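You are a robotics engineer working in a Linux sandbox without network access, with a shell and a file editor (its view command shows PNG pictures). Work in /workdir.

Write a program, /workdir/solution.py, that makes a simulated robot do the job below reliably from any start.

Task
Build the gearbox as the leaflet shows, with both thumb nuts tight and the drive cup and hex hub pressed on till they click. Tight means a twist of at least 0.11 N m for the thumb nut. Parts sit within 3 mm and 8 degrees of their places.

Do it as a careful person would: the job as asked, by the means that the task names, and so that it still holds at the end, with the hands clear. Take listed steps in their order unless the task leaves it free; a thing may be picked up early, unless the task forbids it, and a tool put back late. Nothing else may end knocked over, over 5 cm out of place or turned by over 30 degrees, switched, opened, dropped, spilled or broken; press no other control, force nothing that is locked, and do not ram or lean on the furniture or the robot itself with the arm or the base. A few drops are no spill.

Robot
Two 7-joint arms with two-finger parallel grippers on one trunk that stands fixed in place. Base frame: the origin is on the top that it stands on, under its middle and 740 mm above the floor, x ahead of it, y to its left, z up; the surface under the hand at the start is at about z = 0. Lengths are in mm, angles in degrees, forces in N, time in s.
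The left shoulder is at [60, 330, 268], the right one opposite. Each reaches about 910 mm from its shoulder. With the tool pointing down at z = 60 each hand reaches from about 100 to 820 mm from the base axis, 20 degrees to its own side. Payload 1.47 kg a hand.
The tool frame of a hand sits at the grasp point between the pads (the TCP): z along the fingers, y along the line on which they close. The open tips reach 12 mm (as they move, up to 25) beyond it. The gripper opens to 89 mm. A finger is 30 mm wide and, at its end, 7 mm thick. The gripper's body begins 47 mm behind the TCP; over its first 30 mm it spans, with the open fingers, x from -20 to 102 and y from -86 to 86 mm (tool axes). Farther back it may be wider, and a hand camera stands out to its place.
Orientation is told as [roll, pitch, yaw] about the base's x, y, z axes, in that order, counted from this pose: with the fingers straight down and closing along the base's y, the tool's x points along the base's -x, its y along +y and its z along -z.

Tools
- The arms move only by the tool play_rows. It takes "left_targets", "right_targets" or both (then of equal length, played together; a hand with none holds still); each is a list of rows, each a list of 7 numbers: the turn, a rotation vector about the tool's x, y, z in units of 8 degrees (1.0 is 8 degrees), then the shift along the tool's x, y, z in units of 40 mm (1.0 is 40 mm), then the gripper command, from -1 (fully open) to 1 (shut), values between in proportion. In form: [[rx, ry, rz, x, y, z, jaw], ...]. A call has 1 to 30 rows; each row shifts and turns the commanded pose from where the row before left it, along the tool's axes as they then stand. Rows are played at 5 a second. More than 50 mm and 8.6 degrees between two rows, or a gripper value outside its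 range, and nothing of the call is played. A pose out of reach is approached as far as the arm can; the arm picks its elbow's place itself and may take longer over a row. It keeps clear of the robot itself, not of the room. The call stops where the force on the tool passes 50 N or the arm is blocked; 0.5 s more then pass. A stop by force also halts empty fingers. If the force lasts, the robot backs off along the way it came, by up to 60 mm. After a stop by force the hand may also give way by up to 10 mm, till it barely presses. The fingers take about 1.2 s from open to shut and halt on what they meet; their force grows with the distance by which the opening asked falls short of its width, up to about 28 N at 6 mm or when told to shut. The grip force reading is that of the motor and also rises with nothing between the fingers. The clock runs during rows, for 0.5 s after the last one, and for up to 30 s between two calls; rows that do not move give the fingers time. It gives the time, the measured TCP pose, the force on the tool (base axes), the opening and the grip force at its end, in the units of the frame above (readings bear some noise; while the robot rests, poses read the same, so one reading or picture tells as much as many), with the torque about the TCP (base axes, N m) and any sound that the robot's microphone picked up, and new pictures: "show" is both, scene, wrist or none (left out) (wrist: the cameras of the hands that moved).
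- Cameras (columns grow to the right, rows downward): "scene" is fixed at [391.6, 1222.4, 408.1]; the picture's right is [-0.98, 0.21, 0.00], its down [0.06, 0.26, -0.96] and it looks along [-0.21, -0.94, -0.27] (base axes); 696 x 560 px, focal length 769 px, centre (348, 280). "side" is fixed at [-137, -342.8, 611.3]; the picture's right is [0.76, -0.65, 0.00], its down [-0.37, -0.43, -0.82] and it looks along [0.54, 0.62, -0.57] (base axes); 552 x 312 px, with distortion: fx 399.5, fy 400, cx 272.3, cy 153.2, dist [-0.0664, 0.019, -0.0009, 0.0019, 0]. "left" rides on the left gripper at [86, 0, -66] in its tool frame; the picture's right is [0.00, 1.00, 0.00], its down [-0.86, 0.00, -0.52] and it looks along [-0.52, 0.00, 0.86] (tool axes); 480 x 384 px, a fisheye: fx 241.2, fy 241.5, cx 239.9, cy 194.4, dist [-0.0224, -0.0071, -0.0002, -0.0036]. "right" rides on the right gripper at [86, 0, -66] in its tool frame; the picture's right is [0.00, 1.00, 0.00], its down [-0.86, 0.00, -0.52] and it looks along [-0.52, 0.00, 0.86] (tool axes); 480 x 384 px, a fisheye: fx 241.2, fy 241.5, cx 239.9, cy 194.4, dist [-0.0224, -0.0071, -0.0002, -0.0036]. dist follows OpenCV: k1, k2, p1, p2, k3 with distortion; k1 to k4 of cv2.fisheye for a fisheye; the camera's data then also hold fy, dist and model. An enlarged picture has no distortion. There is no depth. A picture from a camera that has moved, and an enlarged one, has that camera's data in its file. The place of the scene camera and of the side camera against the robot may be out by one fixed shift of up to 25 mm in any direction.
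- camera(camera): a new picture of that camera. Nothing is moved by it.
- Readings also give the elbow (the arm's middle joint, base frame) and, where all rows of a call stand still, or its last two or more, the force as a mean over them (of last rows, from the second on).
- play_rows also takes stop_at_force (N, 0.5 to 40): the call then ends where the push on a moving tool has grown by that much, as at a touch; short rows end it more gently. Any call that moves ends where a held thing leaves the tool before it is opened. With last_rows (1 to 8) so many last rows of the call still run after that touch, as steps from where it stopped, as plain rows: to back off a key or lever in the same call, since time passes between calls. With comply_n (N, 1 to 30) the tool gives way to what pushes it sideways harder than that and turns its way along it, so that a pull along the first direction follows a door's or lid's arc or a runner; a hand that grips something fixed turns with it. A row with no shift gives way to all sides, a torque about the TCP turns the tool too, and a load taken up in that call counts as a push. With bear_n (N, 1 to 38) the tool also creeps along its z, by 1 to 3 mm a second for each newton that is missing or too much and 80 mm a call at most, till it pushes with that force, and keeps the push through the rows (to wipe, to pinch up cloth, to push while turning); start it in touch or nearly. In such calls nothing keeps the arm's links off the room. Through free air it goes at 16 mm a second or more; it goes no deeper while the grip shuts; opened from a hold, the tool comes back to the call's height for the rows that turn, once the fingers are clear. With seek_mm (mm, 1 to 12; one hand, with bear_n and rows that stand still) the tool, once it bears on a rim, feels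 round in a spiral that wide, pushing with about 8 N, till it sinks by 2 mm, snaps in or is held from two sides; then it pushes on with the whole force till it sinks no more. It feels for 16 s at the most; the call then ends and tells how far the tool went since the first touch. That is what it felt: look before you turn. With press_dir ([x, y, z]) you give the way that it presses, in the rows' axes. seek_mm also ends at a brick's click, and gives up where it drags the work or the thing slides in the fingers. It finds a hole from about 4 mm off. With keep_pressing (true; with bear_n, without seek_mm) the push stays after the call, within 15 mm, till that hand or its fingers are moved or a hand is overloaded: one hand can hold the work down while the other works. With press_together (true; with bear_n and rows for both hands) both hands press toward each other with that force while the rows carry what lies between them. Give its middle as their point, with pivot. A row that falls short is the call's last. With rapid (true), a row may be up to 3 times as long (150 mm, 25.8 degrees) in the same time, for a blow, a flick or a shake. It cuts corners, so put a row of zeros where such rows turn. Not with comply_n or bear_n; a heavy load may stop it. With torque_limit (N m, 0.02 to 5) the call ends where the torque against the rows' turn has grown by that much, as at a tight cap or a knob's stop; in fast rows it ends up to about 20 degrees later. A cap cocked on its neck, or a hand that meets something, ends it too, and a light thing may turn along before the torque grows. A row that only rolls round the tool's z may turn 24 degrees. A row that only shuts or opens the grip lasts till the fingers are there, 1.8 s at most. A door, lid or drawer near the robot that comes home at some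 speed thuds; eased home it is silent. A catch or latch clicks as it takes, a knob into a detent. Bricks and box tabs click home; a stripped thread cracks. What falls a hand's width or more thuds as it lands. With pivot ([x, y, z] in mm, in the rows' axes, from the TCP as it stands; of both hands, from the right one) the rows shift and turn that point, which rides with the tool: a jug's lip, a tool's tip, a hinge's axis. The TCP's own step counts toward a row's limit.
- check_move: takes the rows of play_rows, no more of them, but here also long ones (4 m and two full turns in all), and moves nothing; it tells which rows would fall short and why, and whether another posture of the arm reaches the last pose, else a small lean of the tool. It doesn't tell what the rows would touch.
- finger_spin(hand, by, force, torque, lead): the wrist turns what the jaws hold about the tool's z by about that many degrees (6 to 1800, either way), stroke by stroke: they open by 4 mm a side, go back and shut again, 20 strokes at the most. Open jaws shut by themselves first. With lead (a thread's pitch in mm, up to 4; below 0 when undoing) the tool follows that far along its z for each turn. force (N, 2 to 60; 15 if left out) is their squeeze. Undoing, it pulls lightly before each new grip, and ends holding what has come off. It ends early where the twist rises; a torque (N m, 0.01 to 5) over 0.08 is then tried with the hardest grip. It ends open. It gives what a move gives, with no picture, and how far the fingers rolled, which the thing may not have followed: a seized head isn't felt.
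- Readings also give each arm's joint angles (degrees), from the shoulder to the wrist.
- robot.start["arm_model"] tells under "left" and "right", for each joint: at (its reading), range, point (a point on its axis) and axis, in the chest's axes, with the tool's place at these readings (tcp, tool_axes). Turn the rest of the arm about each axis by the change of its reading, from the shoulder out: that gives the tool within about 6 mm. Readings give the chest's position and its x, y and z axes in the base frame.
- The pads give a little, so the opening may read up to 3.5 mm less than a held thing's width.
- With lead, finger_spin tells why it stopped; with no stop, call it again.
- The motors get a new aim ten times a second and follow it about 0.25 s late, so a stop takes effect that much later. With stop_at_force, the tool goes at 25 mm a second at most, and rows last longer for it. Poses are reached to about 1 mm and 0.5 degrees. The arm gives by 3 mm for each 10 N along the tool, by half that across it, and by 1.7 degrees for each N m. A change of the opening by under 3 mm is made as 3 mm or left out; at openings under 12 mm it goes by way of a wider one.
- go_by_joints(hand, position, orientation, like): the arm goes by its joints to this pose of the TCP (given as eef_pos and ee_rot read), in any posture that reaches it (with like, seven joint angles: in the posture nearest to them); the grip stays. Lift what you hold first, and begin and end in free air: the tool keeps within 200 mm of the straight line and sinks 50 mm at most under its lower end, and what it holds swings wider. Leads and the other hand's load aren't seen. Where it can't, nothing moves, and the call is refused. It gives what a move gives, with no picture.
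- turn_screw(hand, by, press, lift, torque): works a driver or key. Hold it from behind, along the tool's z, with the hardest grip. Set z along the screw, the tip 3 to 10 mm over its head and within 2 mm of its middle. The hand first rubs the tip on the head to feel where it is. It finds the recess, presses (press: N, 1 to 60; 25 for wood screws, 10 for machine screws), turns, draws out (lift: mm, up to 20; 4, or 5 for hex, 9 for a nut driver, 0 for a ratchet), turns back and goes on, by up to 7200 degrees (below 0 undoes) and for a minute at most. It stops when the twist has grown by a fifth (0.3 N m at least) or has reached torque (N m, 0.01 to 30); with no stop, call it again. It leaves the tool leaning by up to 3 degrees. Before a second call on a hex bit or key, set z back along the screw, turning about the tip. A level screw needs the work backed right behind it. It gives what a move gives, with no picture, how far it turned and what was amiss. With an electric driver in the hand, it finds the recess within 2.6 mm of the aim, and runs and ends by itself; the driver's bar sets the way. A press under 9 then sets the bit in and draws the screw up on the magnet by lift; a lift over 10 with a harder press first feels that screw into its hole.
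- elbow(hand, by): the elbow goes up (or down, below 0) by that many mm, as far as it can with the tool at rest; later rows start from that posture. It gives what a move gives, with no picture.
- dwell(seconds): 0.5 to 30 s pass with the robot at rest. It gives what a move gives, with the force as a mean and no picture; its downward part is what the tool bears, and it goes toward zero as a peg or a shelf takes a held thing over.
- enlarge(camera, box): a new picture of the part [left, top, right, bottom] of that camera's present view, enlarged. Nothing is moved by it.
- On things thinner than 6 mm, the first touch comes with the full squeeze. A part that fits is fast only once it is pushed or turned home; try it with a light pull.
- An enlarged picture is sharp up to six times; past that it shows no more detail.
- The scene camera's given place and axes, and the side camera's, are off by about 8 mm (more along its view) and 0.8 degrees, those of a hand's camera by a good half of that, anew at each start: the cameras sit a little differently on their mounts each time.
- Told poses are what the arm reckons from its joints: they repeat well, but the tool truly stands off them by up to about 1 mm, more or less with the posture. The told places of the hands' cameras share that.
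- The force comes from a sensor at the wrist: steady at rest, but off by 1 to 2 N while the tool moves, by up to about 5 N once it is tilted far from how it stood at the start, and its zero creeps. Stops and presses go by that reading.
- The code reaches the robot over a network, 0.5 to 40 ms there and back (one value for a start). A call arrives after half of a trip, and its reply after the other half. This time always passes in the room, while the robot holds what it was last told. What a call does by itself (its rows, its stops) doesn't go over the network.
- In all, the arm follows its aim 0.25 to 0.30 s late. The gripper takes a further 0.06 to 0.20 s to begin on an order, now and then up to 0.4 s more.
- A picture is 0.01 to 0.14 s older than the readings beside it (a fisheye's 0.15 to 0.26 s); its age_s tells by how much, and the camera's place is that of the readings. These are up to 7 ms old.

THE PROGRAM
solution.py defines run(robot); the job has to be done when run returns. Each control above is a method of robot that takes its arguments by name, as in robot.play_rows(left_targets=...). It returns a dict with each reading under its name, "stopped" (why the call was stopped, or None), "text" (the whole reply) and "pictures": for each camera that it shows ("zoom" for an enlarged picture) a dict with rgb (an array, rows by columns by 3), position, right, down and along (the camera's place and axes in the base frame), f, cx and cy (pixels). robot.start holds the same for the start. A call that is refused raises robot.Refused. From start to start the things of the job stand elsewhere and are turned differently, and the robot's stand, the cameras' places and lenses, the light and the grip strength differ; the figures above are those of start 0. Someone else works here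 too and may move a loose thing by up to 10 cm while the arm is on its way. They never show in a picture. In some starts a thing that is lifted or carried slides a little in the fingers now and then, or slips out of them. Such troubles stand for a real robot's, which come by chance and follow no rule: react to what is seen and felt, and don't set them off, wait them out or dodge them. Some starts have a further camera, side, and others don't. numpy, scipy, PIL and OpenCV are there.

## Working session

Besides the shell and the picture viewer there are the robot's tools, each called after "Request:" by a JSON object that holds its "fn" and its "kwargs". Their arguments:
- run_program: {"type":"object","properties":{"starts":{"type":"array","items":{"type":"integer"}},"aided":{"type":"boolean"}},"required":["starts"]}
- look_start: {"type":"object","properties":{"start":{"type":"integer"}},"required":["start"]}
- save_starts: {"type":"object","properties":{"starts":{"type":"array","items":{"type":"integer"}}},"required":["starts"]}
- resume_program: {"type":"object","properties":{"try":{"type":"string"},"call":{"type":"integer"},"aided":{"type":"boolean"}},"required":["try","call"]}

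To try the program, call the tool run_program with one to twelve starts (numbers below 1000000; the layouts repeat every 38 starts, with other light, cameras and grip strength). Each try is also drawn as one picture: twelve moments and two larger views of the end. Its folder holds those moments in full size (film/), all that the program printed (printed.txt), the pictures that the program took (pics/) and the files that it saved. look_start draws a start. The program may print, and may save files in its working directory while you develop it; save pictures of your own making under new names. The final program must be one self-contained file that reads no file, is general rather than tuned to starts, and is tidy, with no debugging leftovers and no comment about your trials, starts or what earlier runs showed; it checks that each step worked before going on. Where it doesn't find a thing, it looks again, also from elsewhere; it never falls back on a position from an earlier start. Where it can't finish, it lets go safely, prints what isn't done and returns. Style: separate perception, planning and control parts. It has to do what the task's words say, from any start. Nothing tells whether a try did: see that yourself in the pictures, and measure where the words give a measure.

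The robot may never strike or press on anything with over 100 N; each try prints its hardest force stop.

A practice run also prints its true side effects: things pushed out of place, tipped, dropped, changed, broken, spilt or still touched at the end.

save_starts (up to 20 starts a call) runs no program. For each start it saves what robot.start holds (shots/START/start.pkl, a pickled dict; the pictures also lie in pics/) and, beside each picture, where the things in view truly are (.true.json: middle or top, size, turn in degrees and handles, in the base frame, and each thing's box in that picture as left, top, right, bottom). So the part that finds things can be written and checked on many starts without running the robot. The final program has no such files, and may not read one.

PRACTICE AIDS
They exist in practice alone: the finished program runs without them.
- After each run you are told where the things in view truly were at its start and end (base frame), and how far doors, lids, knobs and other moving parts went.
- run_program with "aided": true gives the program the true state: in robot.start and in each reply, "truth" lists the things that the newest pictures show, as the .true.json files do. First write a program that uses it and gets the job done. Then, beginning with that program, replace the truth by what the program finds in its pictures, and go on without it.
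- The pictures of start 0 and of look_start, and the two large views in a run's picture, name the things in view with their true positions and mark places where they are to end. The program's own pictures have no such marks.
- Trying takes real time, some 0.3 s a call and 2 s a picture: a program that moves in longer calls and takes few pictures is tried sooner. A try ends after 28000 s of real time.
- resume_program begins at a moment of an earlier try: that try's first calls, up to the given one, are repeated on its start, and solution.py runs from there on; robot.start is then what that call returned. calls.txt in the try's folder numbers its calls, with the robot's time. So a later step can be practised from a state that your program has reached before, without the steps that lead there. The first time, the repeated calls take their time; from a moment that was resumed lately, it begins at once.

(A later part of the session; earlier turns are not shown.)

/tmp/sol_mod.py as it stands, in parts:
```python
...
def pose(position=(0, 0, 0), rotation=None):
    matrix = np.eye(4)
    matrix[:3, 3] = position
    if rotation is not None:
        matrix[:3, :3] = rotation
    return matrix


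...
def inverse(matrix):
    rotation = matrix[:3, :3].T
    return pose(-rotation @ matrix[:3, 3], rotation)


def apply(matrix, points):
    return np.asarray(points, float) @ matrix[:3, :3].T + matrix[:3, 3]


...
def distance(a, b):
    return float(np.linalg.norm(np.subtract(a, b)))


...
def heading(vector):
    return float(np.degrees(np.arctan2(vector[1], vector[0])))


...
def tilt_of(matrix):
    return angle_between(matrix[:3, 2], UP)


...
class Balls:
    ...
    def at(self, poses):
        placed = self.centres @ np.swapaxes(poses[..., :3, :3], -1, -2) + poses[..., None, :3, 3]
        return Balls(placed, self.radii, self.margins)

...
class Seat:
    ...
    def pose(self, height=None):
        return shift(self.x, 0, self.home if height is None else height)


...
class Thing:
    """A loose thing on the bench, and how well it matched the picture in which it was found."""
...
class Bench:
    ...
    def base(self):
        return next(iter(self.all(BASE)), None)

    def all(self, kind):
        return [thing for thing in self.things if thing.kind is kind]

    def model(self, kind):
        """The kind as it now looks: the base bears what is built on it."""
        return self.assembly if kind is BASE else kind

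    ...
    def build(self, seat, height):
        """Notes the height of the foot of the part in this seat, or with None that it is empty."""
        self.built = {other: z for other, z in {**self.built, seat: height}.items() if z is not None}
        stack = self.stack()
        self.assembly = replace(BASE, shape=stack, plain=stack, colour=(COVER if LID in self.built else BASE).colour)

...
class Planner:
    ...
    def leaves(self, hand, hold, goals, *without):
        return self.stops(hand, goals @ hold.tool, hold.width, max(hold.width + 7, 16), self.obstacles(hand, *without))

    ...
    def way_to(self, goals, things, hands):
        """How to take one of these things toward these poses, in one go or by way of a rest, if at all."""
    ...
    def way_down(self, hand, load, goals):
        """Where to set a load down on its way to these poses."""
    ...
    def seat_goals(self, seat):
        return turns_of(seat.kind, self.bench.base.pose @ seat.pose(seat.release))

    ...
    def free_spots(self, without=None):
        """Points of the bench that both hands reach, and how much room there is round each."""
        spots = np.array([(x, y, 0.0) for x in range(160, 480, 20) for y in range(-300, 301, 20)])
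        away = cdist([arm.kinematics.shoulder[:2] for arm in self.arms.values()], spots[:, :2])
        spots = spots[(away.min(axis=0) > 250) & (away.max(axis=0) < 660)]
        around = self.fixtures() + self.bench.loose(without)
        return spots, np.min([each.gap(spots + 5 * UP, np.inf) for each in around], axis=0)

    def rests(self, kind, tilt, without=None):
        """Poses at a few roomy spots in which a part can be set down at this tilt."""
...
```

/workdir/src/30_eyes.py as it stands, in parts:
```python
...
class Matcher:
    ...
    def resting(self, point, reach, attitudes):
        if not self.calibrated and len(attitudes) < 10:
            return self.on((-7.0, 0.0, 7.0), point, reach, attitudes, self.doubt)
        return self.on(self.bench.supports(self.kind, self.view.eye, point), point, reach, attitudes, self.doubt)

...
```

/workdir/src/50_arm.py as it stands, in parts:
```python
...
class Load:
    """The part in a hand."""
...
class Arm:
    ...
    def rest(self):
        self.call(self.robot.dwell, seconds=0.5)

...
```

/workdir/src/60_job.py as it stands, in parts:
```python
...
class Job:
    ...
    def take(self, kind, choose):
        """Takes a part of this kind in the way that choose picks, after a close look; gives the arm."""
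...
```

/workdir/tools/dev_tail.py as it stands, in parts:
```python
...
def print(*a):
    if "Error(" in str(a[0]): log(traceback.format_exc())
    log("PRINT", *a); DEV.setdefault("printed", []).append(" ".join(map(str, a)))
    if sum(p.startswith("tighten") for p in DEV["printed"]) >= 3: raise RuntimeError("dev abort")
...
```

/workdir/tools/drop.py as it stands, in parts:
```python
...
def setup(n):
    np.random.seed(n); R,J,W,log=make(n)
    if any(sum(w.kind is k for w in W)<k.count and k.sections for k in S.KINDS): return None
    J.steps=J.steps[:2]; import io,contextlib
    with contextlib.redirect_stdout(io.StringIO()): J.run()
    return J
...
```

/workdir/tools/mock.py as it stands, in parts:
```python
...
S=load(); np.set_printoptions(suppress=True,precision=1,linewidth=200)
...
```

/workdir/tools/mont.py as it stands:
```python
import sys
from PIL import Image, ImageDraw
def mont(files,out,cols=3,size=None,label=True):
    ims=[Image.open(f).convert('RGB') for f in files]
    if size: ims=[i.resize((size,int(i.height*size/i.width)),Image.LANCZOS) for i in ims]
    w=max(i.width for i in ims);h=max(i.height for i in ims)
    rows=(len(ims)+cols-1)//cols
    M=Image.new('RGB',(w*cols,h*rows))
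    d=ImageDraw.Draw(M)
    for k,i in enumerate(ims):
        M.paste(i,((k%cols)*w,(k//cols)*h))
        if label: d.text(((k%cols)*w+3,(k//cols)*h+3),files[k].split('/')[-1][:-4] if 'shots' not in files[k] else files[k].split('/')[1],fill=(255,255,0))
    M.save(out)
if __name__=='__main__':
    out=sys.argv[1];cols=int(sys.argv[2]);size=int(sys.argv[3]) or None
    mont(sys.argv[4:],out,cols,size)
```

View /workdir/v/a.png

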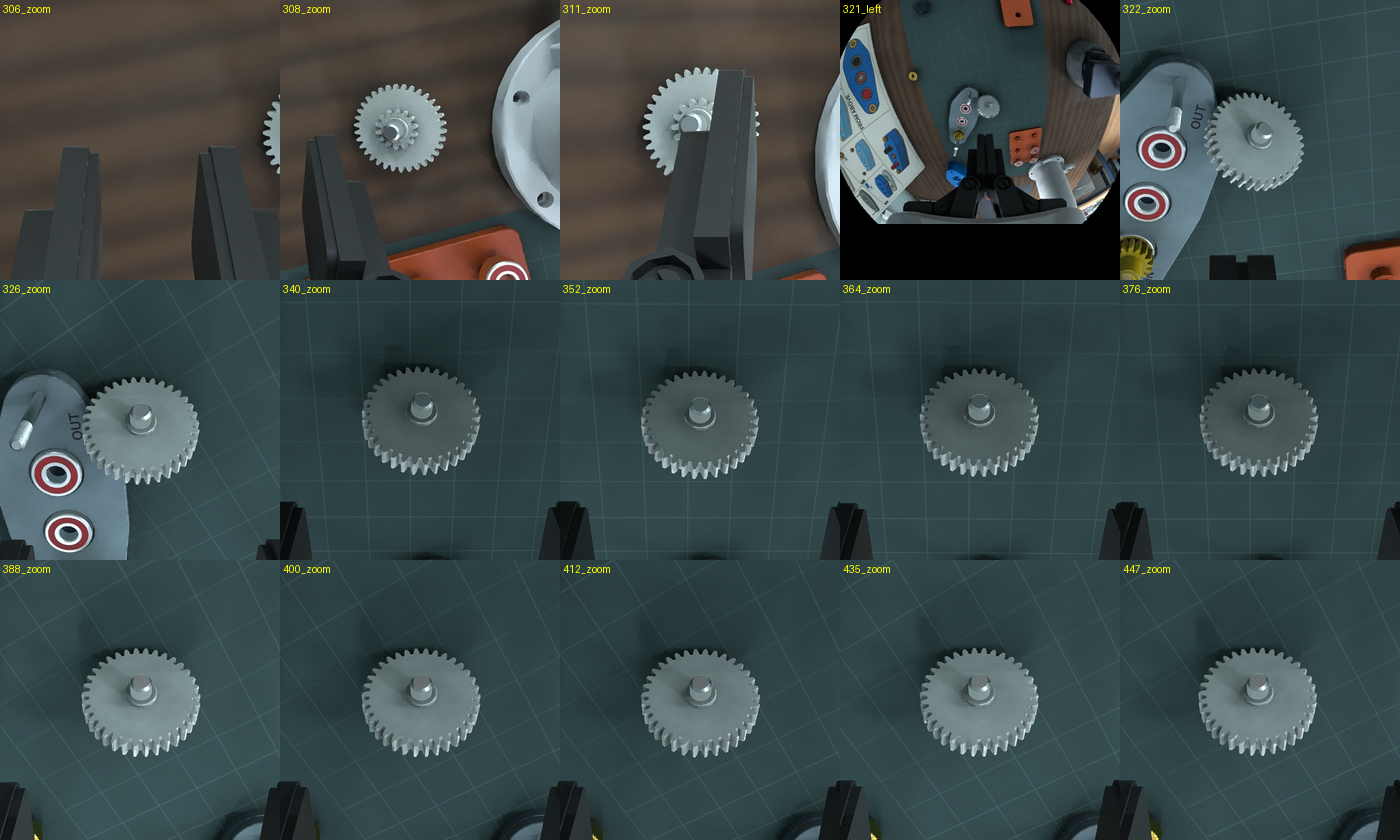

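```bash
cd /workdir && cat tools/drop.py; grep -n "rests" src/*.py | head -30; sed -n '/^class Kind/,/^BEARING/p' src/15_kit.py | head -120; grep -n -A12 "^CLUSTER\|^INPUT\|^OUTPUT" src/15_kit.py | head -70
```

```text
"""How often can a dropped part not be got at?"""
import sys; sys.path.insert(0,'/workdir/tools')
from mock import *
def setup(n):
    np.random.seed(n); R,J,W,log=make(n)
    if any(sum(w.kind is k for w in W)<k.count and k.sections for k in S.KINDS): return None
    J.steps=J.steps[:2]; import io,contextlib
    with contextlib.redirect_stdout(io.StringIO()): J.run()
    return J
def drop(B,kind,src,rng):
    for _ in range(200):
        tilt=rng.choice(kind.rests); a=rng.random()
        p=(src*(1-a)+B.base.pose[:3,3]*a+rng.normal(size=3)*35)*(1,1,0)
        for z in (0,6,10,11,33,43):
            P=kind.resting(tilt,rng.uniform(0,360),p+z*S.UP)
            pts=S.apply(P,kind.flesh)
            if min(o.gap(pts,99).min()+o.slack for o in B.loose()+B.furniture())<-0.3: continue
            if z and min(o.gap((p+z*S.UP)[None],99).min()+o.slack for o in B.loose())>0.1: break
            return S.Thing(kind,P)
if __name__=='__main__':
  for n in map(int,sys.argv[2:]):
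    J=setup(n)
    if not J: continue
    B=J.bench; rng=np.random.default_rng(n); bad=[]; t0=time.time(); cnt=0
    for seat in S.SEATS:
        t=min(B.all(seat.kind),key=lambda t:S.distance(t.pose[:3,3],B.base.pose[:3,3])); B.things.remove(t)
        for _ in range(int(sys.argv[1])):
            d=drop(B,seat.kind,t.pose[:3,3],rng); B.things.append(d); cnt+=1
            if not J.planner.way_to(J.planner.seat_goals(seat),[d],J.planner.hands):
                res='STUCK'
                for o in [d]+B.near(d,(S.COVER,S.BASE)):
                    st,push=J.planner.shove(o)
                    if st:
                        P=o.pose; o.pose=push@P; ok=J.planner.way_to(J.planner.seat_goals(seat),[d],J.planner.hands); o.pose=P
                        res=f'shove {o.kind.name} {np.linalg.norm(push[:3,3]):.0f} lean {S.leans_of(st.at.tool[None])[0]:.0f} {bool(ok)}'; break
                near=sorted((round(float(S.Obstacle(B.model(o.kind).plain,o.pose).gap(S.apply(d.pose,d.kind.flesh),999).min())),o.kind.name) for o in B.things if o is not d)[:2]
                bad.append(f"{seat.name} t{S.tilt_of(d.pose):.0f} {B.heart(d).round()} {near} {res}")
            B.things.remove(d)
        B.build(seat,seat.home)
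    print(n,f'{time.time()-t0:.0f}s',len(bad),'/',cnt,*['\n   '+b for b in bad],flush=True)
src/15_kit.py:40:    is round, its turn does not matter. rests are the tilts at which it can lie on a flat top.
src/15_kit.py:48:    rests: tuple = (0,)
src/15_kit.py:72:def gear(name, colour, length, wheels, rests, sections):
src/15_kit.py:76:    return Kind(name, colour, shape, plain, 360 / wheels[0][0], rests=rests, sections=sections)
src/15_kit.py:110:    rests=(0, 90), sections=(Section(0, 7, 22, (7,)),), count=6)
src/15_kit.py:121:    rests=(0, 180, 90), sections=(Section(4, 13, 17.7, (9, 6.5, 4)),), count=2)
src/15_kit.py:129:    180, rests=(0, 90, 180), sections=(Section(0, 26, 15.8, (19, 13, 8)),))
src/15_kit.py:134:    period=60, rests=(0, 88, 180),
src/30_eyes.py:15:    """Poses in which a part rests at this height, with its heart on the line from the eye to a point."""
src/30_eyes.py:99:        tilt = min(self.model.rests, key=lambda rest: abs(rest - tilt_of(where)))
src/30_eyes.py:228:            fit = match.resting(point, reach, orientations(match.model, match.model.rests))
src/30_eyes.py:250:        leans = min(abs(rest - tilt_of(thing.pose)) for rest in model.rests) > 4
src/40_plan.py:357:            (self.transfer(thing, rests, hands) for thing in things
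src/40_plan.py:358:             for rests in self.stages(self.bench.model(thing.kind), goals, thing)))
src/40_plan.py:397:        if stop := next(filter(None, (self.nearest(self.leaves(hand, load.hold, rests)) for rests in stages)), None):
src/40_plan.py:403:        tilts = sorted(tilt for tilt in kind.rests if not thing or tilt < tilt_of(thing.pose) + 30)
src/40_plan.py:404:        rests = [self.rests(kind, tilt, thing) for tilt in tilts]
src/40_plan.py:405:        for poses in itertools.chain((self.handy(kind, each, goals, thing) for each in rests), rests):
src/40_plan.py:408:    def handy(self, kind, rests, goals, thing):
src/40_plan.py:411:        for (_, hold), hand in itertools.product(ranked_holds(kind, rests, goals), self.hands):
src/40_plan.py:413:                stops = self.stops(hand, rests @ hold.tool, hold.width, hold.width + 12, self.obstacles(hand, thing))
src/40_plan.py:447:    def rests(self, kind, tilt, without=None):
class Kind:
    """A kind of part.

    plain is its shape without fine detail. It looks the same after a turn by period, and if it
    is round, its turn does not matter. rests are the tilts at which it can lie on a flat top.
    """
    name: str
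    colour: Colour
    shape: Shape
    plain: Shape
    period: float = 0.0
    round: bool = True
    rests: tuple = (0,)
    sections: tuple = ()
    count: int = 1

    @cached_property
    def heart(self):
        """The middle of its wide pieces, where its colour shows most."""
        solids = self.plain.solids
        return np.average([(*solid.at, (solid.foot + solid.top) / 2) for solid in solids], axis=0,
                          weights=[solid.radius ** 4 * (solid.top - solid.foot) for solid in solids])

    @cached_property
    def flesh(self):
        """Points on it and inside it."""
        return np.vstack([self.heart + (self.plain.hull - self.heart) * scale
                          for scale in ((1, 1, 1), (0.5, 0.5, 1), (0.5, 0.5, 0))])

    def resting(self, tilt, yaw, heart):
        """Its pose at this tilt and yaw, on the level and with its heart above this point."""
        turned = turn("yz", (tilt, yaw))
        lowest = apply(turned, self.shape.hull)[:, 2].min()
        return pose(np.subtract(heart, np.r_[apply(turned, self.heart)[:2], lowest])) @ turned


def gear(name, colour, length, wheels, rests, sections):
    core = [Column(4, 0, length, (1, 1)), Column(6, 6.5, 27.1)]
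    shape = Shape(core + [Column(toothed(teeth), foot, top) for teeth, foot, top in wheels])
    plain = Shape(core + [Column(0.625 * teeth + 0.7, foot, top) for teeth, foot, top in wheels])
    return Kind(name, colour, shape, plain, 360 / wheels[0][0], rests=rests, sections=sections)


def simple(name, colour, shape, **more):
    return Kind(name, colour, shape, shape, **more)


IN, MIDDLE, OUT = AXES = (-31.25, 0.0, 31.25)
STUDS = (-60.0, 66.1)
PEGS = [(x, y) for x in (-42, 0, 42) for y in (-21, 21)]
RACK_SHOULDER = 13.0
LOBES = [(-50.95, 18.1), (0.1, 28.15), (31.3, 29.15), (58.4, 17.0)]
OUTLINE = hull_of([(x, 0, radius) for x, radius in LOBES])
ORANGE = Colour((6, 28), (0.55, 1), (1.2, 9))

BASE = simple(
    "base", Colour((165, 225), (0.05, 0.3), (1.35, 9)),
    Shape([Column(OUTLINE, 0, 10, (0, 0.5))]
          + [Column(2.45, 10, 53.9, (0, 0.95), (x, 0)) for x in STUDS],
          [Column(11.16, 5, 10, (0, 0.8), (x, 0)) for x in AXES]),
    round=False, sections=(Section(0, 10, 57.5, (6.5,), 0, 15, (0, 180)),
                           *(Section(10, 53, 4.9, (24,), 3, x, range(0, 360, 20)) for x in STUDS)))
COVER = simple(
    "cover", Colour((185, 225), (0.6, 1), (0.8, 9)),
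    Shape([Column(OUTLINE, 0, 33, (0, 0.5))],
          [Column(11.2, 27.6, 33, (0, 0.8), (x, 0)) for x in AXES]
          + [Column(5.1, 25.2, 27.7, at=(x, 0)) for x in AXES]
          + [Column(2.8, 25.2, 33, (0, 0.85), (x, 0)) for x in STUDS]
          + [Column(hull_of([(x, 0, radius - 3) for x, radius in LOBES]), -0.01, 25.21)]),
    round=False, sections=(Section(0, 33, 57.5, (20,), 0, 15, (0, 180)),))
BEARING = simple(
111:INPUT = gear("input gear", Colour((42, 70), (0.45, 1), (0.8, 9)), 55, [(16, 8.4, 16.4)],
112-             (0, 101), (Section(28, 55, 8, (44, 36)), Section(17, 27, 12, (22.5,), 0.5)))
113:CLUSTER = gear("cluster gear", Colour((0, 360), (0, 0.17), (1.4, 9)), 42,
114-               [(34, 8.4, 16.4), (14, 16.4, 25.4)], (0, 26, 127),
115-               (Section(28, 42, 8, (34, 38)), Section(8.4, 16.4, 43, (12.4,), 2.0)))
116:OUTPUT = gear("output gear", Colour((115, 162), (0.45, 1), (0.8, 9)), 55, [(36, 17.4, 25.4)],
117-              (0, 40, 125), (Section(28, 55, 8, (44, 36)), Section(17.4, 25.4, 45.5, (21.4,), 2.0)))
118-NUT = simple(
119-    "thumb nut", Colour((35, 65), (0.35, 0.9), (1.1, 9)),
120-    Shape([Column(5.3, 0, 4), Column(8.65, 4, 13, (0.2, 0.45))], [Column(2.8, 0, 13, (0.5, 0.5))]),
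121-    rests=(0, 180, 90), sections=(Section(4, 13, 17.7, (9, 6.5, 4)),), count=2)
122-CUP_GROOVES = [ring(7.9, z) for z in (16.4, 19.7)]
123-CUP = Kind(
124-    "drive cup", Colour((-28, 2), (0.55, 1), (0.5, 9)),
125-    Shape([Column(7.9, 0, 26, (0.3, 0.3))],
126-          [Column(4.14, 0, 12, (0.9, 0)), Column(box(9, 2.15), 19.9, 26.01)],
127-          CUP_GROOVES + [upright_line(corner, 20, 26) for corner in box(7.6, 2.15)]),
128-    Shape([Column(7.9, 0, 26, (0.3, 0.3))], [Column(4.14, 0, 12, (0.9, 0))], CUP_GROOVES),
```

```bash
cd /workdir && d=runs/053_start1161/pics; ls $d | grep png | tr '\n' ' ' | cut -c1-6000; awk '$2>190 && $2<260' runs/053_start1161/calls.txt | awk '{printf "%s:%s:%s ", $1,$2,substr($4,1,5)}' | fold -w 200; cat src/30_eyes.py
```

```text
000_left.png 000_right.png 000_scene.png 000_side.png 001_left.png 002_right.png 011_left.png 012_right.png 013_left.png 014_right.png 015_zoom.png 021_zoom.png 025_zoom.png 029_zoom.png 033_right.png 034_right.png 035_zoom.png 036_zoom.png 037_zoom.png 038_zoom.png 039_zoom.png 041_zoom.png 042_zoom.png 043_zoom.png 044_zoom.png 045_zoom.png 046_zoom.png 047_zoom.png 048_zoom.png 050_zoom.png 051_zoom.png 052_zoom.png 053_zoom.png 054_zoom.png 055_zoom.png 057_zoom.png 058_zoom.png 062_right.png 063_zoom.png 064_zoom.png 068_zoom.png 078_zoom.png 083_zoom.png 087_zoom.png 099_zoom.png 1002_zoom.png 100_zoom.png 1037_zoom.png 1038_zoom.png 1047_zoom.png 1048_zoom.png 1054_zoom.png 1055_zoom.png 1061_zoom.png 1062_zoom.png 1066_zoom.png 1067_zoom.png 1073_zoom.png 1074_zoom.png 1079_zoom.png 107_zoom.png 1080_zoom.png 1084_zoom.png 1085_zoom.png 108_zoom.png 1091_zoom.png 1092_zoom.png 1097_zoom.png 1098_zoom.png 1103_zoom.png 1104_zoom.png 1111_zoom.png 1112_zoom.png 1118_zoom.png 1119_zoom.png 1123_zoom.png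 1130_zoom.png 1131_zoom.png 1136_zoom.png 1143_zoom.png 1144_zoom.png 114_zoom.png 1150_zoom.png 1151_zoom.png 1155_zoom.png 115_zoom.png 1163_zoom.png 1164_zoom.png 120_zoom.png 121_zoom.png 128_zoom.png 129_zoom.png 135_zoom.png 136_zoom.png 141_zoom.png 142_zoom.png 149_zoom.png 150_zoom.png 156_zoom.png 157_zoom.png 162_zoom.png 169_zoom.png 170_zoom.png 175_zoom.png 176_zoom.png 181_zoom.png 188_zoom.png 189_zoom.png 194_zoom.png 195_zoom.png 200_zoom.png 209_right.png 210_zoom.png 213_right.png 214_zoom.png 215_zoom.png 219_right.png 220_zoom.png 221_zoom.png 225_right.png 226_zoom.png 227_zoom.png 232_right.png 233_zoom.png 234_zoom.png 240_right.png 241_zoom.png 242_zoom.png 247_right.png 248_zoom.png 249_zoom.png 253_right.png 254_zoom.png 255_zoom.png 260_right.png 261_zoom.png 267_left.png 268_zoom.png 272_left.png 273_zoom.png 279_right.png 280_zoom.png 281_zoom.png 285_right.png 286_zoom.png 287_zoom.png 291_right.png 292_zoom.png 293_zoom.png 296_right.png 297_zoom.png 300_right.png 301_zoom.png 302_zoom.png 306_right.png 307_zoom.png 308_zoom.png 311_right.png 312_zoom.png 318_right.png 319_zoom.png 320_zoom.png 323_right.png 324_zoom.png 325_zoom.png 330_right.png 331_zoom.png 332_zoom.png 335_right.png 336_zoom.png 341_right.png 342_zoom.png 343_zoom.png 346_right.png 347_zoom.png 350_right.png 351_zoom.png 352_zoom.png 356_right.png 360_right.png 361_zoom.png 364_right.png 365_zoom.png 366_zoom.png 370_right.png 371_zoom.png 374_right.png 375_zoom.png 376_zoom.png 379_right.png 380_zoom.png 381_zoom.png 385_right.png 389_right.png 390_zoom.png 391_zoom.png 392_zoom.png 395_right.png 396_zoom.png 397_zoom.png 402_right.png 403_zoom.png 404_zoom.png 407_right.png 408_zoom.png 413_right.png 414_zoom.png 418_right.png 419_zoom.png 420_zoom.png 424_right.png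 431_left.png 432_zoom.png 439_right.png 440_zoom.png 443_right.png 444_zoom.png 445_zoom.png 448_right.png 449_zoom.png 452_right.png 453_zoom.png 454_zoom.png 458_right.png 459_zoom.png 462_right.png 466_right.png 467_zoom.png 468_zoom.png 469_zoom.png 473_right.png 474_zoom.png 475_zoom.png 479_right.png 480_zoom.png 481_zoom.png 484_right.png 485_zoom.png 490_right.png 491_zoom.png 494_right.png 497_right.png 498_zoom.png 505_left.png 506_zoom.png 512_right.png 513_zoom.png 517_right.png 518_zoom.png 519_zoom.png 522_right.png 523_zoom.png 526_right.png 527_zoom.png 528_zoom.png 531_right.png 532_zoom.png 535_right.png 540_right.png 541_zoom.png 542_zoom.png 543_zoom.png 546_right.png 547_zoom.png 548_zoom.png 552_right.png 553_zoom.png 554_zoom.png 558_right.png 559_zoom.png 563_right.png 564_zoom.png 568_right.png 569_zoom.png 570_zoom.png 574_right.png 581_left.png 582_zoom.png 589_right.png 590_zoom.png 591_zoom.png 594_right.png 595_zoom.png 596_zoom.png 599_right.png 600_zoom.png 603_right.png 604_zoom.png 605_zoom.png 608_right.png 609_zoom.png 610_zoom.png 614_right.png 615_zoom.png 620_right.png 621_zoom.png 622_zoom.png 625_right.png 626_zoom.png 627_zoom.png 631_right.png 632_zoom.png 633_zoom.png 637_right.png 638_zoom.png 642_right.png 643_zoom.png 644_zoom.png 645_zoom.png 648_right.png 649_zoom.png 652_right.png 653_zoom.png 654_zoom.png 657_right.png 661_right.png 662_zoom.png 665_right.png 666_zoom.png 667_zoom.png 671_right.png 672_zoom.png 675_right.png 676_zoom.png 677_zoom.png 680_right.png 681_zoom.png 682_zoom.png 685_right.png 689_right.png 690_zoom.png 691_zoom.png 694_right.png 695_zoom.png 696_zoom.png 701_right.png 702_zoom.png 703_zoom.png 706_right.png 707_zoom.png 711_right.png 712_zoom.png 716_right.png 717_zoom.png 718_zoom.png 722_right.png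 729_left.png 730_zoom.png 737_right.png 738_zoom.png 741_right.png 742_zoom.png 743_zoom.png 746_right.png 747_zoom.png 750_right.png 751_zoom.png 752_zoom.png 755_right.png 756_zoom.png 757_zoom.png 760_right.png 764_right.png 765_zoom.png 766_zoom.png 768_zoom.png 771_right.png 772_zoom.png 773_zoom.png 777_right.png 778_zoom.png 779_zoom.png 782_right.png 783_zoom.png 787_right.png 788_zoom.png 792_right.png 793_zoom.png 794_zoom.png 798_right.png 806_left.png 807_zoom.png 813_right.png 814_zoom.png 815_zoom.png 818_right.png 819_zoom.png 820_zoom.png 823_zoom.png 827_zoom.png 834_zoom.png 835_zoom.png 836_right.png 840_right.png 841_zoom.png 842_zoom.png 846_zoom.png 847_zoom.png 856_zoom.png 857_zoom.png 862_zoom.png 863_zoom.png 868_zoom.png 874_zoom.png 875_zoom.png 881_zoom.png 882_zoom.png 887_zoom.png 893_zoom.png 894_zoom.png 900_zoom.png 901_zoom.png 910_zoom.png 916_zoom.png 965_zoom.png 966_zoom.png 974_zoom.png 980_zoom.png 981_zoom.png 987_zoom.png 988_zoom.png 996_zoom.png 
138:191.8:play_ 139:193.1:go_by 140:194.2:dwell 141:194.2:enlar 142:194.3:enlar 143:198.4:play_ 144:200.2:play_ 145:201.1:play_ 146:202.9:play_ 147:202.9:enlar 148:203.4:enlar 149:206.7:play_ 150:208.
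1:go_by 151:209.1:dwell 152:209.2:enlar 153:213.8:play_ 154:215.2:play_ 155:217.0:play_ 156:218.6:go_by 157:219.6:dwell 158:219.6:enlar 159:219.8:enlar 160:223.9:play_ 161:225.8:play_ 162:226.9:play_ 
163:228.7:play_ 164:228.7:enlar 165:229.3:enlar 166:231.4:play_ 167:233.8:go_by 168:234.8:dwell 169:234.8:enlar 170:239.9:play_ 171:241.2:play_ 172:243.0:play_ 173:244.4:go_by 174:245.5:dwell 175:246.
8:play_ 176:247.8:dwell 177:247.8:camer 178:247.8:enlar 179:251.6:go_by 180:252.6:dwell 181:252.6:camer 182:252.7:enlar RESTING = Doubt((4, 4, 0.7), (1, 1, 6))
UNMOVED = Doubt((1.5, 1.5, 0.5), (0.4, 0.4, 2))
ROUGH = Doubt((5, 5, 4), (1.5, 1.5, 6))
ASKEW = Doubt((5, 5, 5), (10, 10, 10))


def in_the_way(obstacles, eye, points):
    """For each point, whether any of these obstacles stands between it and the eye."""
    along = np.linspace(45, np.linalg.norm(points - eye, axis=1) - 10, 80, axis=1)
    samples = eye + unit(points - eye)[:, None] * along[..., None]
    return np.any([(obstacle.gap(samples, 3) < 3).any(axis=1) for obstacle in obstacles], axis=0)


def guesses_along(kind, eye, point, support, attitudes):
    """Poses in which a part rests at this height, with its heart on the line from the eye to a point."""
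    guesses = []
    for tilt, yaw in attitudes:
        resting = kind.resting(tilt, yaw, support * UP)
        heart = apply(resting, kind.heart)
        guesses.append(pose(on_ray(eye, point, heart[2]) - heart) @ resting)
    return guesses


def same_spin(kind, found, guess):
    """The found pose, of a round part turned about its axis to be most like the guess."""
    if not kind.round:
        return found
    return pose(found[:3, 3], turn_onto(guess[:3, 2], found[:3, 2]) @ guess[:3, :3])


def likeliest(kind, seen, guess, eye):
    """The pose of a part in the fingers, from where it is seen and where it was gripped.

    A picture tells the distance of a small part poorly, and a part that is clearly off has slid down, not aside.
    """
    middle = apply(guess, kind.shape.middle)
    offset, ray = apply(seen, kind.shape.middle) - middle, unit(middle - eye)
    sinking = np.clip(2 * abs(offset @ unit(UP - ray[2] * ray)) - 1.4, 0.3, 3.0)
    slide = (0.3 + np.linalg.norm(offset) / 10) ** 2 * np.eye(3) + sinking ** 2 * np.outer(UP, UP)
    blur = 0.3 ** 2 * np.eye(3) + 1.5 ** 2 * np.outer(ray, ray)
    return pose(slide @ np.linalg.solve(slide + blur, offset) - offset) @ seen


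def camera_correction(sightings):
    """How a camera sits off its told place, from views of one thing that stands level on the bench.

    Each sighting is the told pose of the camera, and the thing's pose in the camera's frame.
    """
    seen = sightings[0][0] @ sightings[0][1]
    level = shift(*seen[:2, 3]) @ turn("z", heading(seen[:3, 0]))

    def misses(x):
        thing = level @ nudge(x[6:])
        return np.concatenate(
            [six_of(inverse(thing) @ told @ nudge(x[:6]) @ local) / (0.3, 0.3, 0.7, 0.9, 0.9, 0.2)
             for told, local in sightings] + [x / (4, 4, 7, 0.25, 0.25, 0.3, 99, 99, 0.4, 0.1, 0.1, 99)])

    best = least_squares(misses, np.zeros(12))
    return nudge(best.x[:6]), level @ nudge(best.x[6:]), float(np.abs(best.fun).max())


class Matcher:
    """Fits a kind of part to one view, in which it has to show at least this share of its colour."""

    def __init__(self, bench, view, kind, blockers, calibrated, colour):
        self.bench, self.view, self.kind, self.blockers = bench, view, kind, blockers
        self.calibrated, self.colour = calibrated, colour
        self.model, self.doubt = bench.model(kind), RESTING if calibrated else ROUGH

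    def off_colour(self, fit):
        """Whether a fit lacks the part's colour. Of the two caps, which are much alike, only the cup is red."""
        if self.kind in (CUP, HUB) and (colour_share(self.view, CUP, fit.pose) > 0.2) != (self.kind is CUP):
            return True
        return fit.score < CERTAIN and colour_share(self.view, self.kind, fit.pose) < self.colour

    def weighed(self, fit):
        """The fit, marked down if a small part cannot rest there or does not show its colour there."""
        if not self.kind.round:
            return fit
        misfit = np.clip(self.bench.misfit(self.kind, fit.pose) - 1, 0, 5)
        faults = int(self.off_colour(fit)) + self.bench.buried(self.kind, fit.pose)
        return Fit(fit.pose, fit.score / (1 + faults) - 0.02 * misfit)

    def near(self, guesses, reach, doubt):
        return self.weighed(recognise(self.view, self.model, guesses, reach, doubt, self.blockers))

    def on(self, supports, point, reach, attitudes, doubt):
        """The best fit of the part at one of these heights, with one of these tilts and yaws."""
        return best_of([self.near(guesses_along(self.model, self.view.eye, point, support, attitudes), reach, doubt)
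                        for support in supports])

    def resting(self, point, reach, attitudes):
        if not self.calibrated and len(attitudes) < 10:
            return self.on((-7.0, 0.0, 7.0), point, reach, attitudes, self.doubt)
        return self.on(self.bench.supports(self.kind, self.view.eye, point), point, reach, attitudes, self.doubt)

    def resting_like(self, where, reach, offs=(0,)):
        """The best fit at rest that is much like this pose, give or take these turns."""
        tilt = min(self.model.rests, key=lambda rest: abs(rest - tilt_of(where)))
        yaw = heading(where[:3, 2 if self.model.round else 0])
        attitudes = [(tilt, yaw + off) for off in (offs if tilt % 180 or not self.model.round else (0,))]
        return self.resting(apply(where, self.model.heart), reach, attitudes)

    def askew(self, point, reach):
        attitudes = list(itertools.product(range(12, 180 if self.kind.round else 40, 15), range(0, 360, 18)))
        return self.on(self.bench.supports(self.kind, self.view.eye, point)[:2], point, reach, attitudes, ASKEW)

    def either_way(self, fit):
        """The fit, unless it is of a lying nut or cap that matches better when turned end for end."""
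        if self.kind not in (CUP, HUB, NUT) or fit.score < 0.7 * SURE or abs(tilt_of(fit.pose) - 90) > 30:
            return fit
        turned = self.resting_like(fit.pose, 13, (175, 180, 185))
        return turned if turned.score > fit.score + 0.02 else fit

    def settled(self, resting, *askew):
        """A fit at rest, unless one that is free to lean and to lie higher is clearly better."""
        resting = self.either_way(resting)
        best = best_of([resting, *askew])
        if best.score < 0.5 * SURE:
            return resting
        free = fit_shape(self.view, self.model.shape, best.pose, ASKEW, self.blockers, self.model.round)
        free = best_of([self.weighed(free), *askew])
        if free.score > resting.score + 0.04:
            resting = best_of([resting, self.resting_like(free.pose, 1.5)])
        return self.surfaced(free) if free.score > resting.score + 0.08 else resting

    def surfaced(self, fit):
        """The fit, drawn toward the eye if it lies in the bench: a picture tells the distance poorly."""
        sunk = max(0.0, -apply(fit.pose, self.model.shape.hull)[:, 2].min()) * self.calibrated
        heart = apply(fit.pose, self.model.heart)
        return Fit(pose(on_ray(self.view.eye, heart, heart[2] + sunk) - heart) @ fit.pose, fit.score)


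class Eyes:
    """The cameras on the hands. What they see is noted on the bench."""

    def __init__(self, robot, arms, bench):
        self.robot, self.arms, self.bench = robot, arms, bench
        self.corrections = {}

    def view(self, hand, picture):
        return View(picture, self.corrections.get(hand, np.eye(4)))

    def wide(self, hand):
        return self.view(hand, self.robot.camera(camera=hand)["pictures"][hand])

    def close(self, hand, point, radius):
        """An enlarged view of what lies within this radius of a point."""
        arm = self.arms[hand]
        local = apply(inverse(arm.tool @ arm.mount @ self.corrections.get(hand, np.eye(4))), point)
        middle, half = arm.lens.pixels(local), arm.lens.focal[0] * radius / np.linalg.norm(local)
        if not arm.lens.inside(middle, -half / 2):
            raise Failed(f"the {hand} camera does not look that way")
        box = np.clip([middle - half, middle + half], 0, (arm.lens.width, arm.lens.height))
        return self.view(hand, self.robot.enlarge(camera=hand, box=box.ravel().tolist())["pictures"]["zoom"])

    def blockers(self, view, point, radius, but=None):
        """The hands, and the known things that may hide part of what lies round this point."""
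        shapes = [each for arm in self.arms.values() for each in arm.shapes()]
        shapes += [(self.bench.model(thing.kind).plain, thing.pose) for thing in self.bench.things if thing is not but]
        way = unit(point - view.eye)
        return [(shape, where) for shape, where in shapes
                if np.linalg.norm(np.cross(apply(where, shape.middle) - view.eye, way)) < shape.size + radius]

    def matcher(self, hand, view, kind, blockers, colour):
        return Matcher(self.bench, view, kind, blockers, hand in self.corrections, colour)

    # ---- finding things ----

    def find_leaflets(self, hand):
        view = self.wide(hand)
        for leaflet in Chart(view).leaflets():
            same = [distance(leaflet[:3, 3], other[:3, 3]) < LEAFLET_WIDTH / 2 for other in self.bench.leaflets]
            if not any(same):
                self.bench.leaflets.append(leaflet)
            elif abs(leaflet[1, 3] - view.eye[1]) < 290:
                self.bench.leaflets[same.index(True)] = leaflet

    def search(self, hand, kinds, askew=False, least=SURE):
        """Looks from where the hand stands for what is missing of these kinds, and matches at least so well."""
        chart = Chart(self.wide(hand))
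        for thing in self.bench.all(BASE) + self.bench.all(COVER):
            chart.discount(apply(thing.pose, self.bench.model(thing.kind).plain.hull))
        for kind in kinds:
            most = self.bench.missing(kind) + (3 if len(kinds) > 1 else 5)
            points = list(on_ray(chart.eye, self.open_spots(chart, kind)[:most], 10.0))
            if askew and self.bench.base:
                seats = map(self.bench.seat_heart, self.bench.open_seats(kind))
                points = [point for point in seats if chart.view.inside(chart.view.project(point), 30)] + points
            doubtful = []
            for point in points:
                if self.bench.missing(kind):
                    alike = [other for other in KINDS if other.colour is kind.colour and self.bench.missing(other)]
                    thing = self.identify(hand, alike, point, askew)
                    (self.bench.note if thing.score > CERTAIN else doubtful.append)(thing)
            for thing in sorted(doubtful, key=lambda thing: -thing.score):
                near_kit = self.bench.outlying(self.bench.heart(thing)[1]) < 130
                if thing.score > least and near_kit and self.bench.missing(thing.kind):
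                    self.bench.note(thing)

    def finds_in(self, hand, seat):
        """Whether a part lies in a seat that was thought empty; if so, notes it."""
        thing = self.identify(hand, [seat.kind], self.bench.seat_heart(seat), True)
        return thing.score > CERTAIN and self.bench.note(thing)

    def open_spots(self, chart, kind):
        """The chart's spots for this kind that are not accounted for by anything known."""
        spots = chart.spots(self.bench.model(kind)) if self.bench.missing(kind) else np.empty((0, 3))
        spots = spots[self.bench.may_hold_kit(spots[:, 1])]
        known = [Obstacle(thing.kind.plain, thing.pose, -2.0) for thing in self.bench.things
                 if thing.kind.round or thing.kind.colour is kind.colour]
        known += [Obstacle(kind.plain, self.bench.base.pose @ seat.pose(z)) for seat, z in self.bench.built.items()
                  if seat.kind is kind and self.bench.base]
        robot = [each for arm in self.arms.values() for each in (arm.body(), arm.kinematics.stand)]
        spots = spots[:60]
        return spots[~in_the_way(known + robot + self.bench.furniture(), chart.eye, spots)] if len(spots) else spots

    def identify(self, hand, kinds, point, askew):
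        """The thing of one of these kinds that best matches what shows near a point."""
        size = max(self.bench.model(kind).shape.size for kind in kinds)
        reach = 9 + size / 4 + 9 * (hand not in self.corrections)
        radius = max(62, 1.15 * size + reach)
        view = self.close(hand, point, radius)
        blockers = self.blockers(view, point, radius)
        things = []
        for kind in kinds:
            match = self.matcher(hand, view, kind, blockers, 0.4)
            fit = match.resting(point, reach, orientations(match.model, match.model.rests))
            if fit.score > 0.7 * SURE:
                fit = best_of([fit, match.near([fit.pose], reach / 2, match.doubt)])
            fit = match.settled(fit, *([match.askew(point, reach)] if askew and fit.score < SURE else []))
            mere_oblong = kind is BEARING and abs(unit(fit.pose[:3, 3] - view.eye) @ fit.pose[:3, 2]) < 0.2
            things.append(Thing(kind, fit.pose, fit.score / (1 + mere_oblong)))
        return best_of(things)

    # ---- measuring known things ----

    def measure(self, hand, thing):
        """Gives a close view of a known thing, and the best fit near its noted pose."""
        model, heart = self.bench.model(thing.kind), self.bench.heart(thing)
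        radius = max(50, model.shape.size + 15)
        view = self.close(hand, heart, radius)
        blockers = self.blockers(view, heart, radius, thing)
        match = self.matcher(hand, view, thing.kind, blockers, 0.05 if thing.score > CERTAIN else 0.4)
        fit = match.resting_like(thing.pose, 16 if thing.kind is BASE else 12, (0, -5, 5))
        if thing.kind is BASE and match.calibrated:
            level = model.resting(0, heading(thing.pose[:3, 0]), heart * (1, 1, 0))
            unmoved = fit_shape(view, model.shape, level, UNMOVED, blockers)
            fit = unmoved if unmoved.score > fit.score - 0.02 else fit
        leans = min(abs(rest - tilt_of(thing.pose)) for rest in model.rests) > 4
        return view, match.settled(fit, *([match.near([thing.pose], 12, ASKEW)] if leans or fit.score < SURE else []))

    def confirm(self, hand, thing):
        """Notes where a known thing now stands, and tells whether it shows near its noted pose."""
        _, fit = self.measure(hand, thing)
        moved = distance(apply(fit.pose, self.bench.model(thing.kind).heart), self.bench.heart(thing))
        if fit.score > SURE and moved > 7:
            thing.pose = fit.pose
            _, fit = self.measure(hand, thing)
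        if fit.score > SURE:
            thing.pose, thing.score = fit.pose, max(thing.score, fit.score)
        return fit.score > SURE

    def check(self, hand, thing):
        """Makes sure where a known thing stands."""
        if not self.confirm(hand, thing):
            self.miss(hand, thing)

    def miss(self, hand, thing):
        """Forgets a thing that does not show where it was noted, and looks round for it."""
        self.bench.forget(thing)
        self.search(hand, [thing.kind])
        raise Lost(f"the {thing.kind.name} is not where it was", self.bench.heart(thing))

    def check_rack(self, hand, rack):
        """Notes where a rack now stands, if it shows anywhere."""
        if not self.confirm(hand, rack):
            self.bench.things.remove(rack)
            self.search(hand, [rack.kind])
            if self.bench.missing(rack.kind):
                self.bench.things.append(rack)

    def check_load(self, hand):
        """Gives the pose in which the part lies in the fingers, or None if it does not show there."""
        arm = self.arms[hand]
        model, hold = arm.load.model, arm.load.hold
        guess = arm.tool @ inverse(hold.tool)
        view = self.close(hand, apply(guess, model.shape.middle), max(42, model.shape.size + 10))
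        blockers = hand_shapes(arm.tool, hold.width)
        pads = arm.tool @ shift(z=tip_reach(hold.width) - 6)
        across = arm.tool[:3, 1]
        upward = unit(np.cross(across, apply(guess, model.shape.middle) - view.eye))
        doubt = Doubt((1.5, 1, 1.5), (0.7, 3, 0.7), np.column_stack([upward, across, np.cross(upward, across)]))
        fits = []
        for swings, slides in (((0,), (0,)), (range(-36, 37, 6), (0, 6)), (range(-72, 73, 8), (3, 12))):
            if best_of(fits + [Fit(guess, 0.0)]).score < CERTAIN:
                fits += [recognise(view, model, [shift(z=-slide) @ pads @ turn("y", swing) @ inverse(pads) @ guess
                                                 for swing in swings], 4 + 2 * (len(swings) > 1), doubt, blockers)
                         for slide in slides]
        fit = best_of(fits)
        if fits[0].score > max(SURE, fit.score - 0.04 - 0.003 * angle_between(fit.pose[:3, 2], guess[:3, 2])):
            fit = fits[0]
        return likeliest(model, same_spin(model, fit.pose, guess), guess, view.eye) if fit.score > SURE else None

    def seated_height(self, hand, seat):
        """The height at which the part that is noted in this seat stands there, or None if it doesn't."""
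        base, noted = self.bench.base, self.bench.built[seat]
        guess = base.pose @ seat.pose(noted)
        middle = apply(guess, seat.kind.shape.middle)
        view = self.close(hand, middle, max(45, seat.kind.shape.size + 12))
        blockers = self.blockers(view, middle, 20, base) + [(self.bench.stack(without=seat), base.pose)]
        across = unit(np.cross(middle - view.eye, UP))
        sliding = Doubt((3, 0.6, 0.3), (3, 1.5, 1.5), np.column_stack([UP, across, np.cross(UP, across)]))
        fit = recognise(view, seat.kind, [guess], 7, sliding, blockers)
        found = inverse(base.pose) @ fit.pose
        centred = np.hypot(*(apply(found, seat.kind.heart) - apply(seat.pose(), seat.kind.heart))[:2]) < 2.0
        return found[2, 3] if fit.score > 0.8 * SURE and centred and tilt_of(found) < 6 else None

    # ---- the cameras' own places ----

    def sight_base(self, hand):
        """One sighting of the base: the view, the fitted pose, and what may hide a part of it."""
        view, fit = self.measure(hand, self.bench.base)
        return (view, fit.pose, self.blockers(view, fit.pose[:3, 3], 80, self.bench.base)) if fit.score > SURE else None

    def calibrate(self, hand, sightings):
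        """Works out how the camera sits on its mount, and where the base stands."""
        views, poses, blockers = zip(*sightings)
        for _ in range(3):
            fits = [recognise(view, self.bench.assembly, [guess], 3, ROUGH, hiding)
                    for view, guess, hiding in zip(views, poses, blockers)]
            correction, base, miss = camera_correction([(view.told, inverse(view.pose) @ fit.pose)
                                                        for view, fit in zip(views, fits)])
            poses = [base] * len(views)
            for view in views:
                view.pose = view.told @ correction
        if miss > 5:
            raise Lost("the views of the base do not agree", base[:3, 3])
        self.corrections[hand], self.bench.base.pose = correction, base
```

```bash
cd /workdir && cat > tools/flip.py <<'EOF'
"""Regrip chains for parts that lie in each rest."""
import sys; sys.path.insert(0,'/workdir/tools')
from drop import *
n=int(sys.argv[1]); J=setup(n); B=J.bench; P=J.planner
names=sys.argv[2].split(',')
for seat in S.SEATS:
    t=min(B.all(seat.kind),key=lambda t:S.distance(t.pose[:3,3],B.base.pose[:3,3])); B.things.remove(t)
    if any(x in seat.name for x in names):
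      goals=P.seat_goals(seat)
      for tilt in seat.kind.rests[1:]:
        for yaw in map(int,sys.argv[3].split(',')):
            spots,room=P.free_spots(); spot=spots[room.argmax()]
            d=S.Thing(seat.kind,seat.kind.resting(tilt,yaw,spot)); chain=[]; t0=time.time()
            for _ in range(4):
                B.things.append(d); tr=P.way_to(goals,[d],P.hands); B.things.remove(d)
                if not tr: chain.append('none'); break
                if P.leaves(tr.take.hand,tr.hold,goals): chain.append('seat'); break
                stop=P.way_down(tr.take.hand,S.Load(seat.kind,B.model(seat.kind),tr.hold),goals)
                Q=stop.at.tool@S.inverse(tr.hold.tool); tl=min(seat.kind.rests,key=lambda r:abs(r-S.tilt_of(Q)))
                d=S.Thing(seat.kind,seat.kind.resting(tl,S.heading(Q[:3,2]),S.apply(Q,seat.kind.heart)*(1,1,0))); chain.append(tl)
            print(n,seat.name,tilt,yaw,chain,f'{time.time()-t0:.0f}s',flush=True)
    B.build(seat,seat.home)
EOF
cat tools/mock.py | head -40; (timeout 100 python tools/flip.py 3 cluster,output 90,200 &  timeout 100 python tools/flip.py 1 cluster,output 90,200; wait)
```

```text
"""Offline check of the planner: a kinematic robot and all-knowing eyes."""
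import sys,time; sys.path.insert(0,'/workdir/tools')
from vis import *; from lay import *
S=load(); np.set_printoptions(suppress=True,precision=1,linewidth=200)
N={'gearbox base':S.BASE,'gearbox cover':S.COVER,'input gear':S.INPUT,'cluster gear':S.CLUSTER,'output gear':S.OUTPUT,'thumb nut':S.NUT,'drive cup':S.CUP,'hex hub':S.HUB,'skate bearing':S.BEARING,'bearing rack':S.BEARING_RACK,'gear rack':S.GEAR_RACK}
def truth(s):
    T=layout(s); out=[]; L=[]
    for t in T:
        k=N.get(t['name'])
        if t['name']=='leaflet': L.append(S.shift(t['centre'][0]-96,t['centre'][1])@S.turn('xz',(90,t['yaw']+90)))
        if not k: continue
        yaw=t['yaw']
        if 5<t['tilt']<60: yaw=np.random.uniform(0,360)
        tilt=min(k.rests,key=lambda r:abs(r-t['tilt']))
        P=k.resting(tilt,yaw,(0,0,t['foot_top_z'][0])); m=S.apply(P,k.shape.middle)
        out.append(S.Thing(k,S.shift(*(np.array(t['centre'][:2])-m[:2]))@P))
    B=[t for t in out if t.kind is S.BEARING]
    if not any(t.kind is S.BEARING_RACK for t in out) and len(B)==6:
        y=[t['yaw'] for t in T if t['name']=='skate bearing'][0]; out.append(S.Thing(S.BEARING_RACK,S.shift(*np.mean([b.pose[:2,3] for b in B],0))@S.turn('z',y)))
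    if not L:
        ys=[t.pose[1,3] for t in out]; y=(min(ys)+max(ys))/2; x=max(525,0)
        for dy in (0,60,-60,130,-130):
            P=S.shift(x,y+dy)@S.turn('xz',(90,0))
            if min(S.Obstacle(S.LEAFLET,P).gap(S.apply(t.pose,t.kind.shape.hull),999).min() for t in out)>15: break
        L=[P]
    return out,L
class Robot:
    class Refused(Exception): pass
    def __init__(s,n):
        s.start=start(n); s.K={h:S.Kinematics(s.start['arm_model'][h],np.array(s.start['chest position'])) for h in S.HANDS}
        s.q={h:np.array(s.start[h+'_joint angles']) for h in S.HANDS}; s.T={h:S.tool_pose(s.start[h+'_eef_pos'],s.start[h+'_ee_rot']) for h in S.HANDS}
        s.w={h:88.8 for h in S.HANDS}; s.want={h:0 for h in S.HANDS}; s.n=0; s.tw=0; s.swings=0
    def reply(s):
        r={'stopped':None,'text':'heard: snap'}; s.n+=1
        for h in S.HANDS: r.update({h+'_eef_pos':s.T[h][:3,3].copy(),h+'_ee_rot':S.orientation_of(s.T[h]),h+'_joint angles':s.q[h].copy(),h+'_grip_width':s.w[h],h+'_ft_torque':[0,0,0],h+'_force':[0,0,0]})
        return r
    def camera(s,camera): return s.start
    def dwell(s,seconds): return s.reply()
    def go_by_joints(s,hand,position,orientation,like):
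        s.T[hand]=S.tool_pose(position,orientation); s.q[hand]=np.array(like); s.swings+=1; return s.reply()
1 cluster gear 26 90 ['seat'] 1s
3 cluster gear 26 90 ['seat'] 1s
1 cluster gear 26 200 ['seat'] 1s
3 cluster gear 26 200 ['seat'] 1s
1 cluster gear 127 90 [127, 127, 127, 127] 16s
3 cluster gear 127 90 [127, 127, 127, 127] 16s
1 cluster gear 127 200 [127, 127, 127, 127] 16s
3 cluster gear 127 200 [127, 127, 127, 127] 17s
1 output gear 40 90 ['seat'] 2s
1 output gear 40 200 ['seat'] 1s
3 output gear 40 90 ['seat'] 2s
3 output gear 40 200 ['seat'] 2s
1 output gear 125 90 [40, 'seat'] 3s
3 output gear 125 90 [40, 'seat'] 3s
1 output gear 125 200 [125, 40, 'seat'] 8s
3 output gear 125 200 [125, 40, 'seat'] 8s
```

```bash
cd /workdir && d=runs/053_start1161/pics; python tools/mont.py v/a.png 5 300 $d/200_zoom.png $d/209_right.png $d/210_zoom.png $d/213_right.png $d/214_zoom.png $d/215_zoom.png $d/219_right.png $d/220_zoom.png $d/221_zoom.png $d/226_zoom.png $d/227_zoom.png $d/814_zoom.png $d/819_zoom.png $d/820_zoom.png $d/823_zoom.png $d/827_zoom.png $d/834_zoom.png $d/835_zoom.png $d/841_zoom.png $d/846_zoom.png
```

```text
(no output)
```

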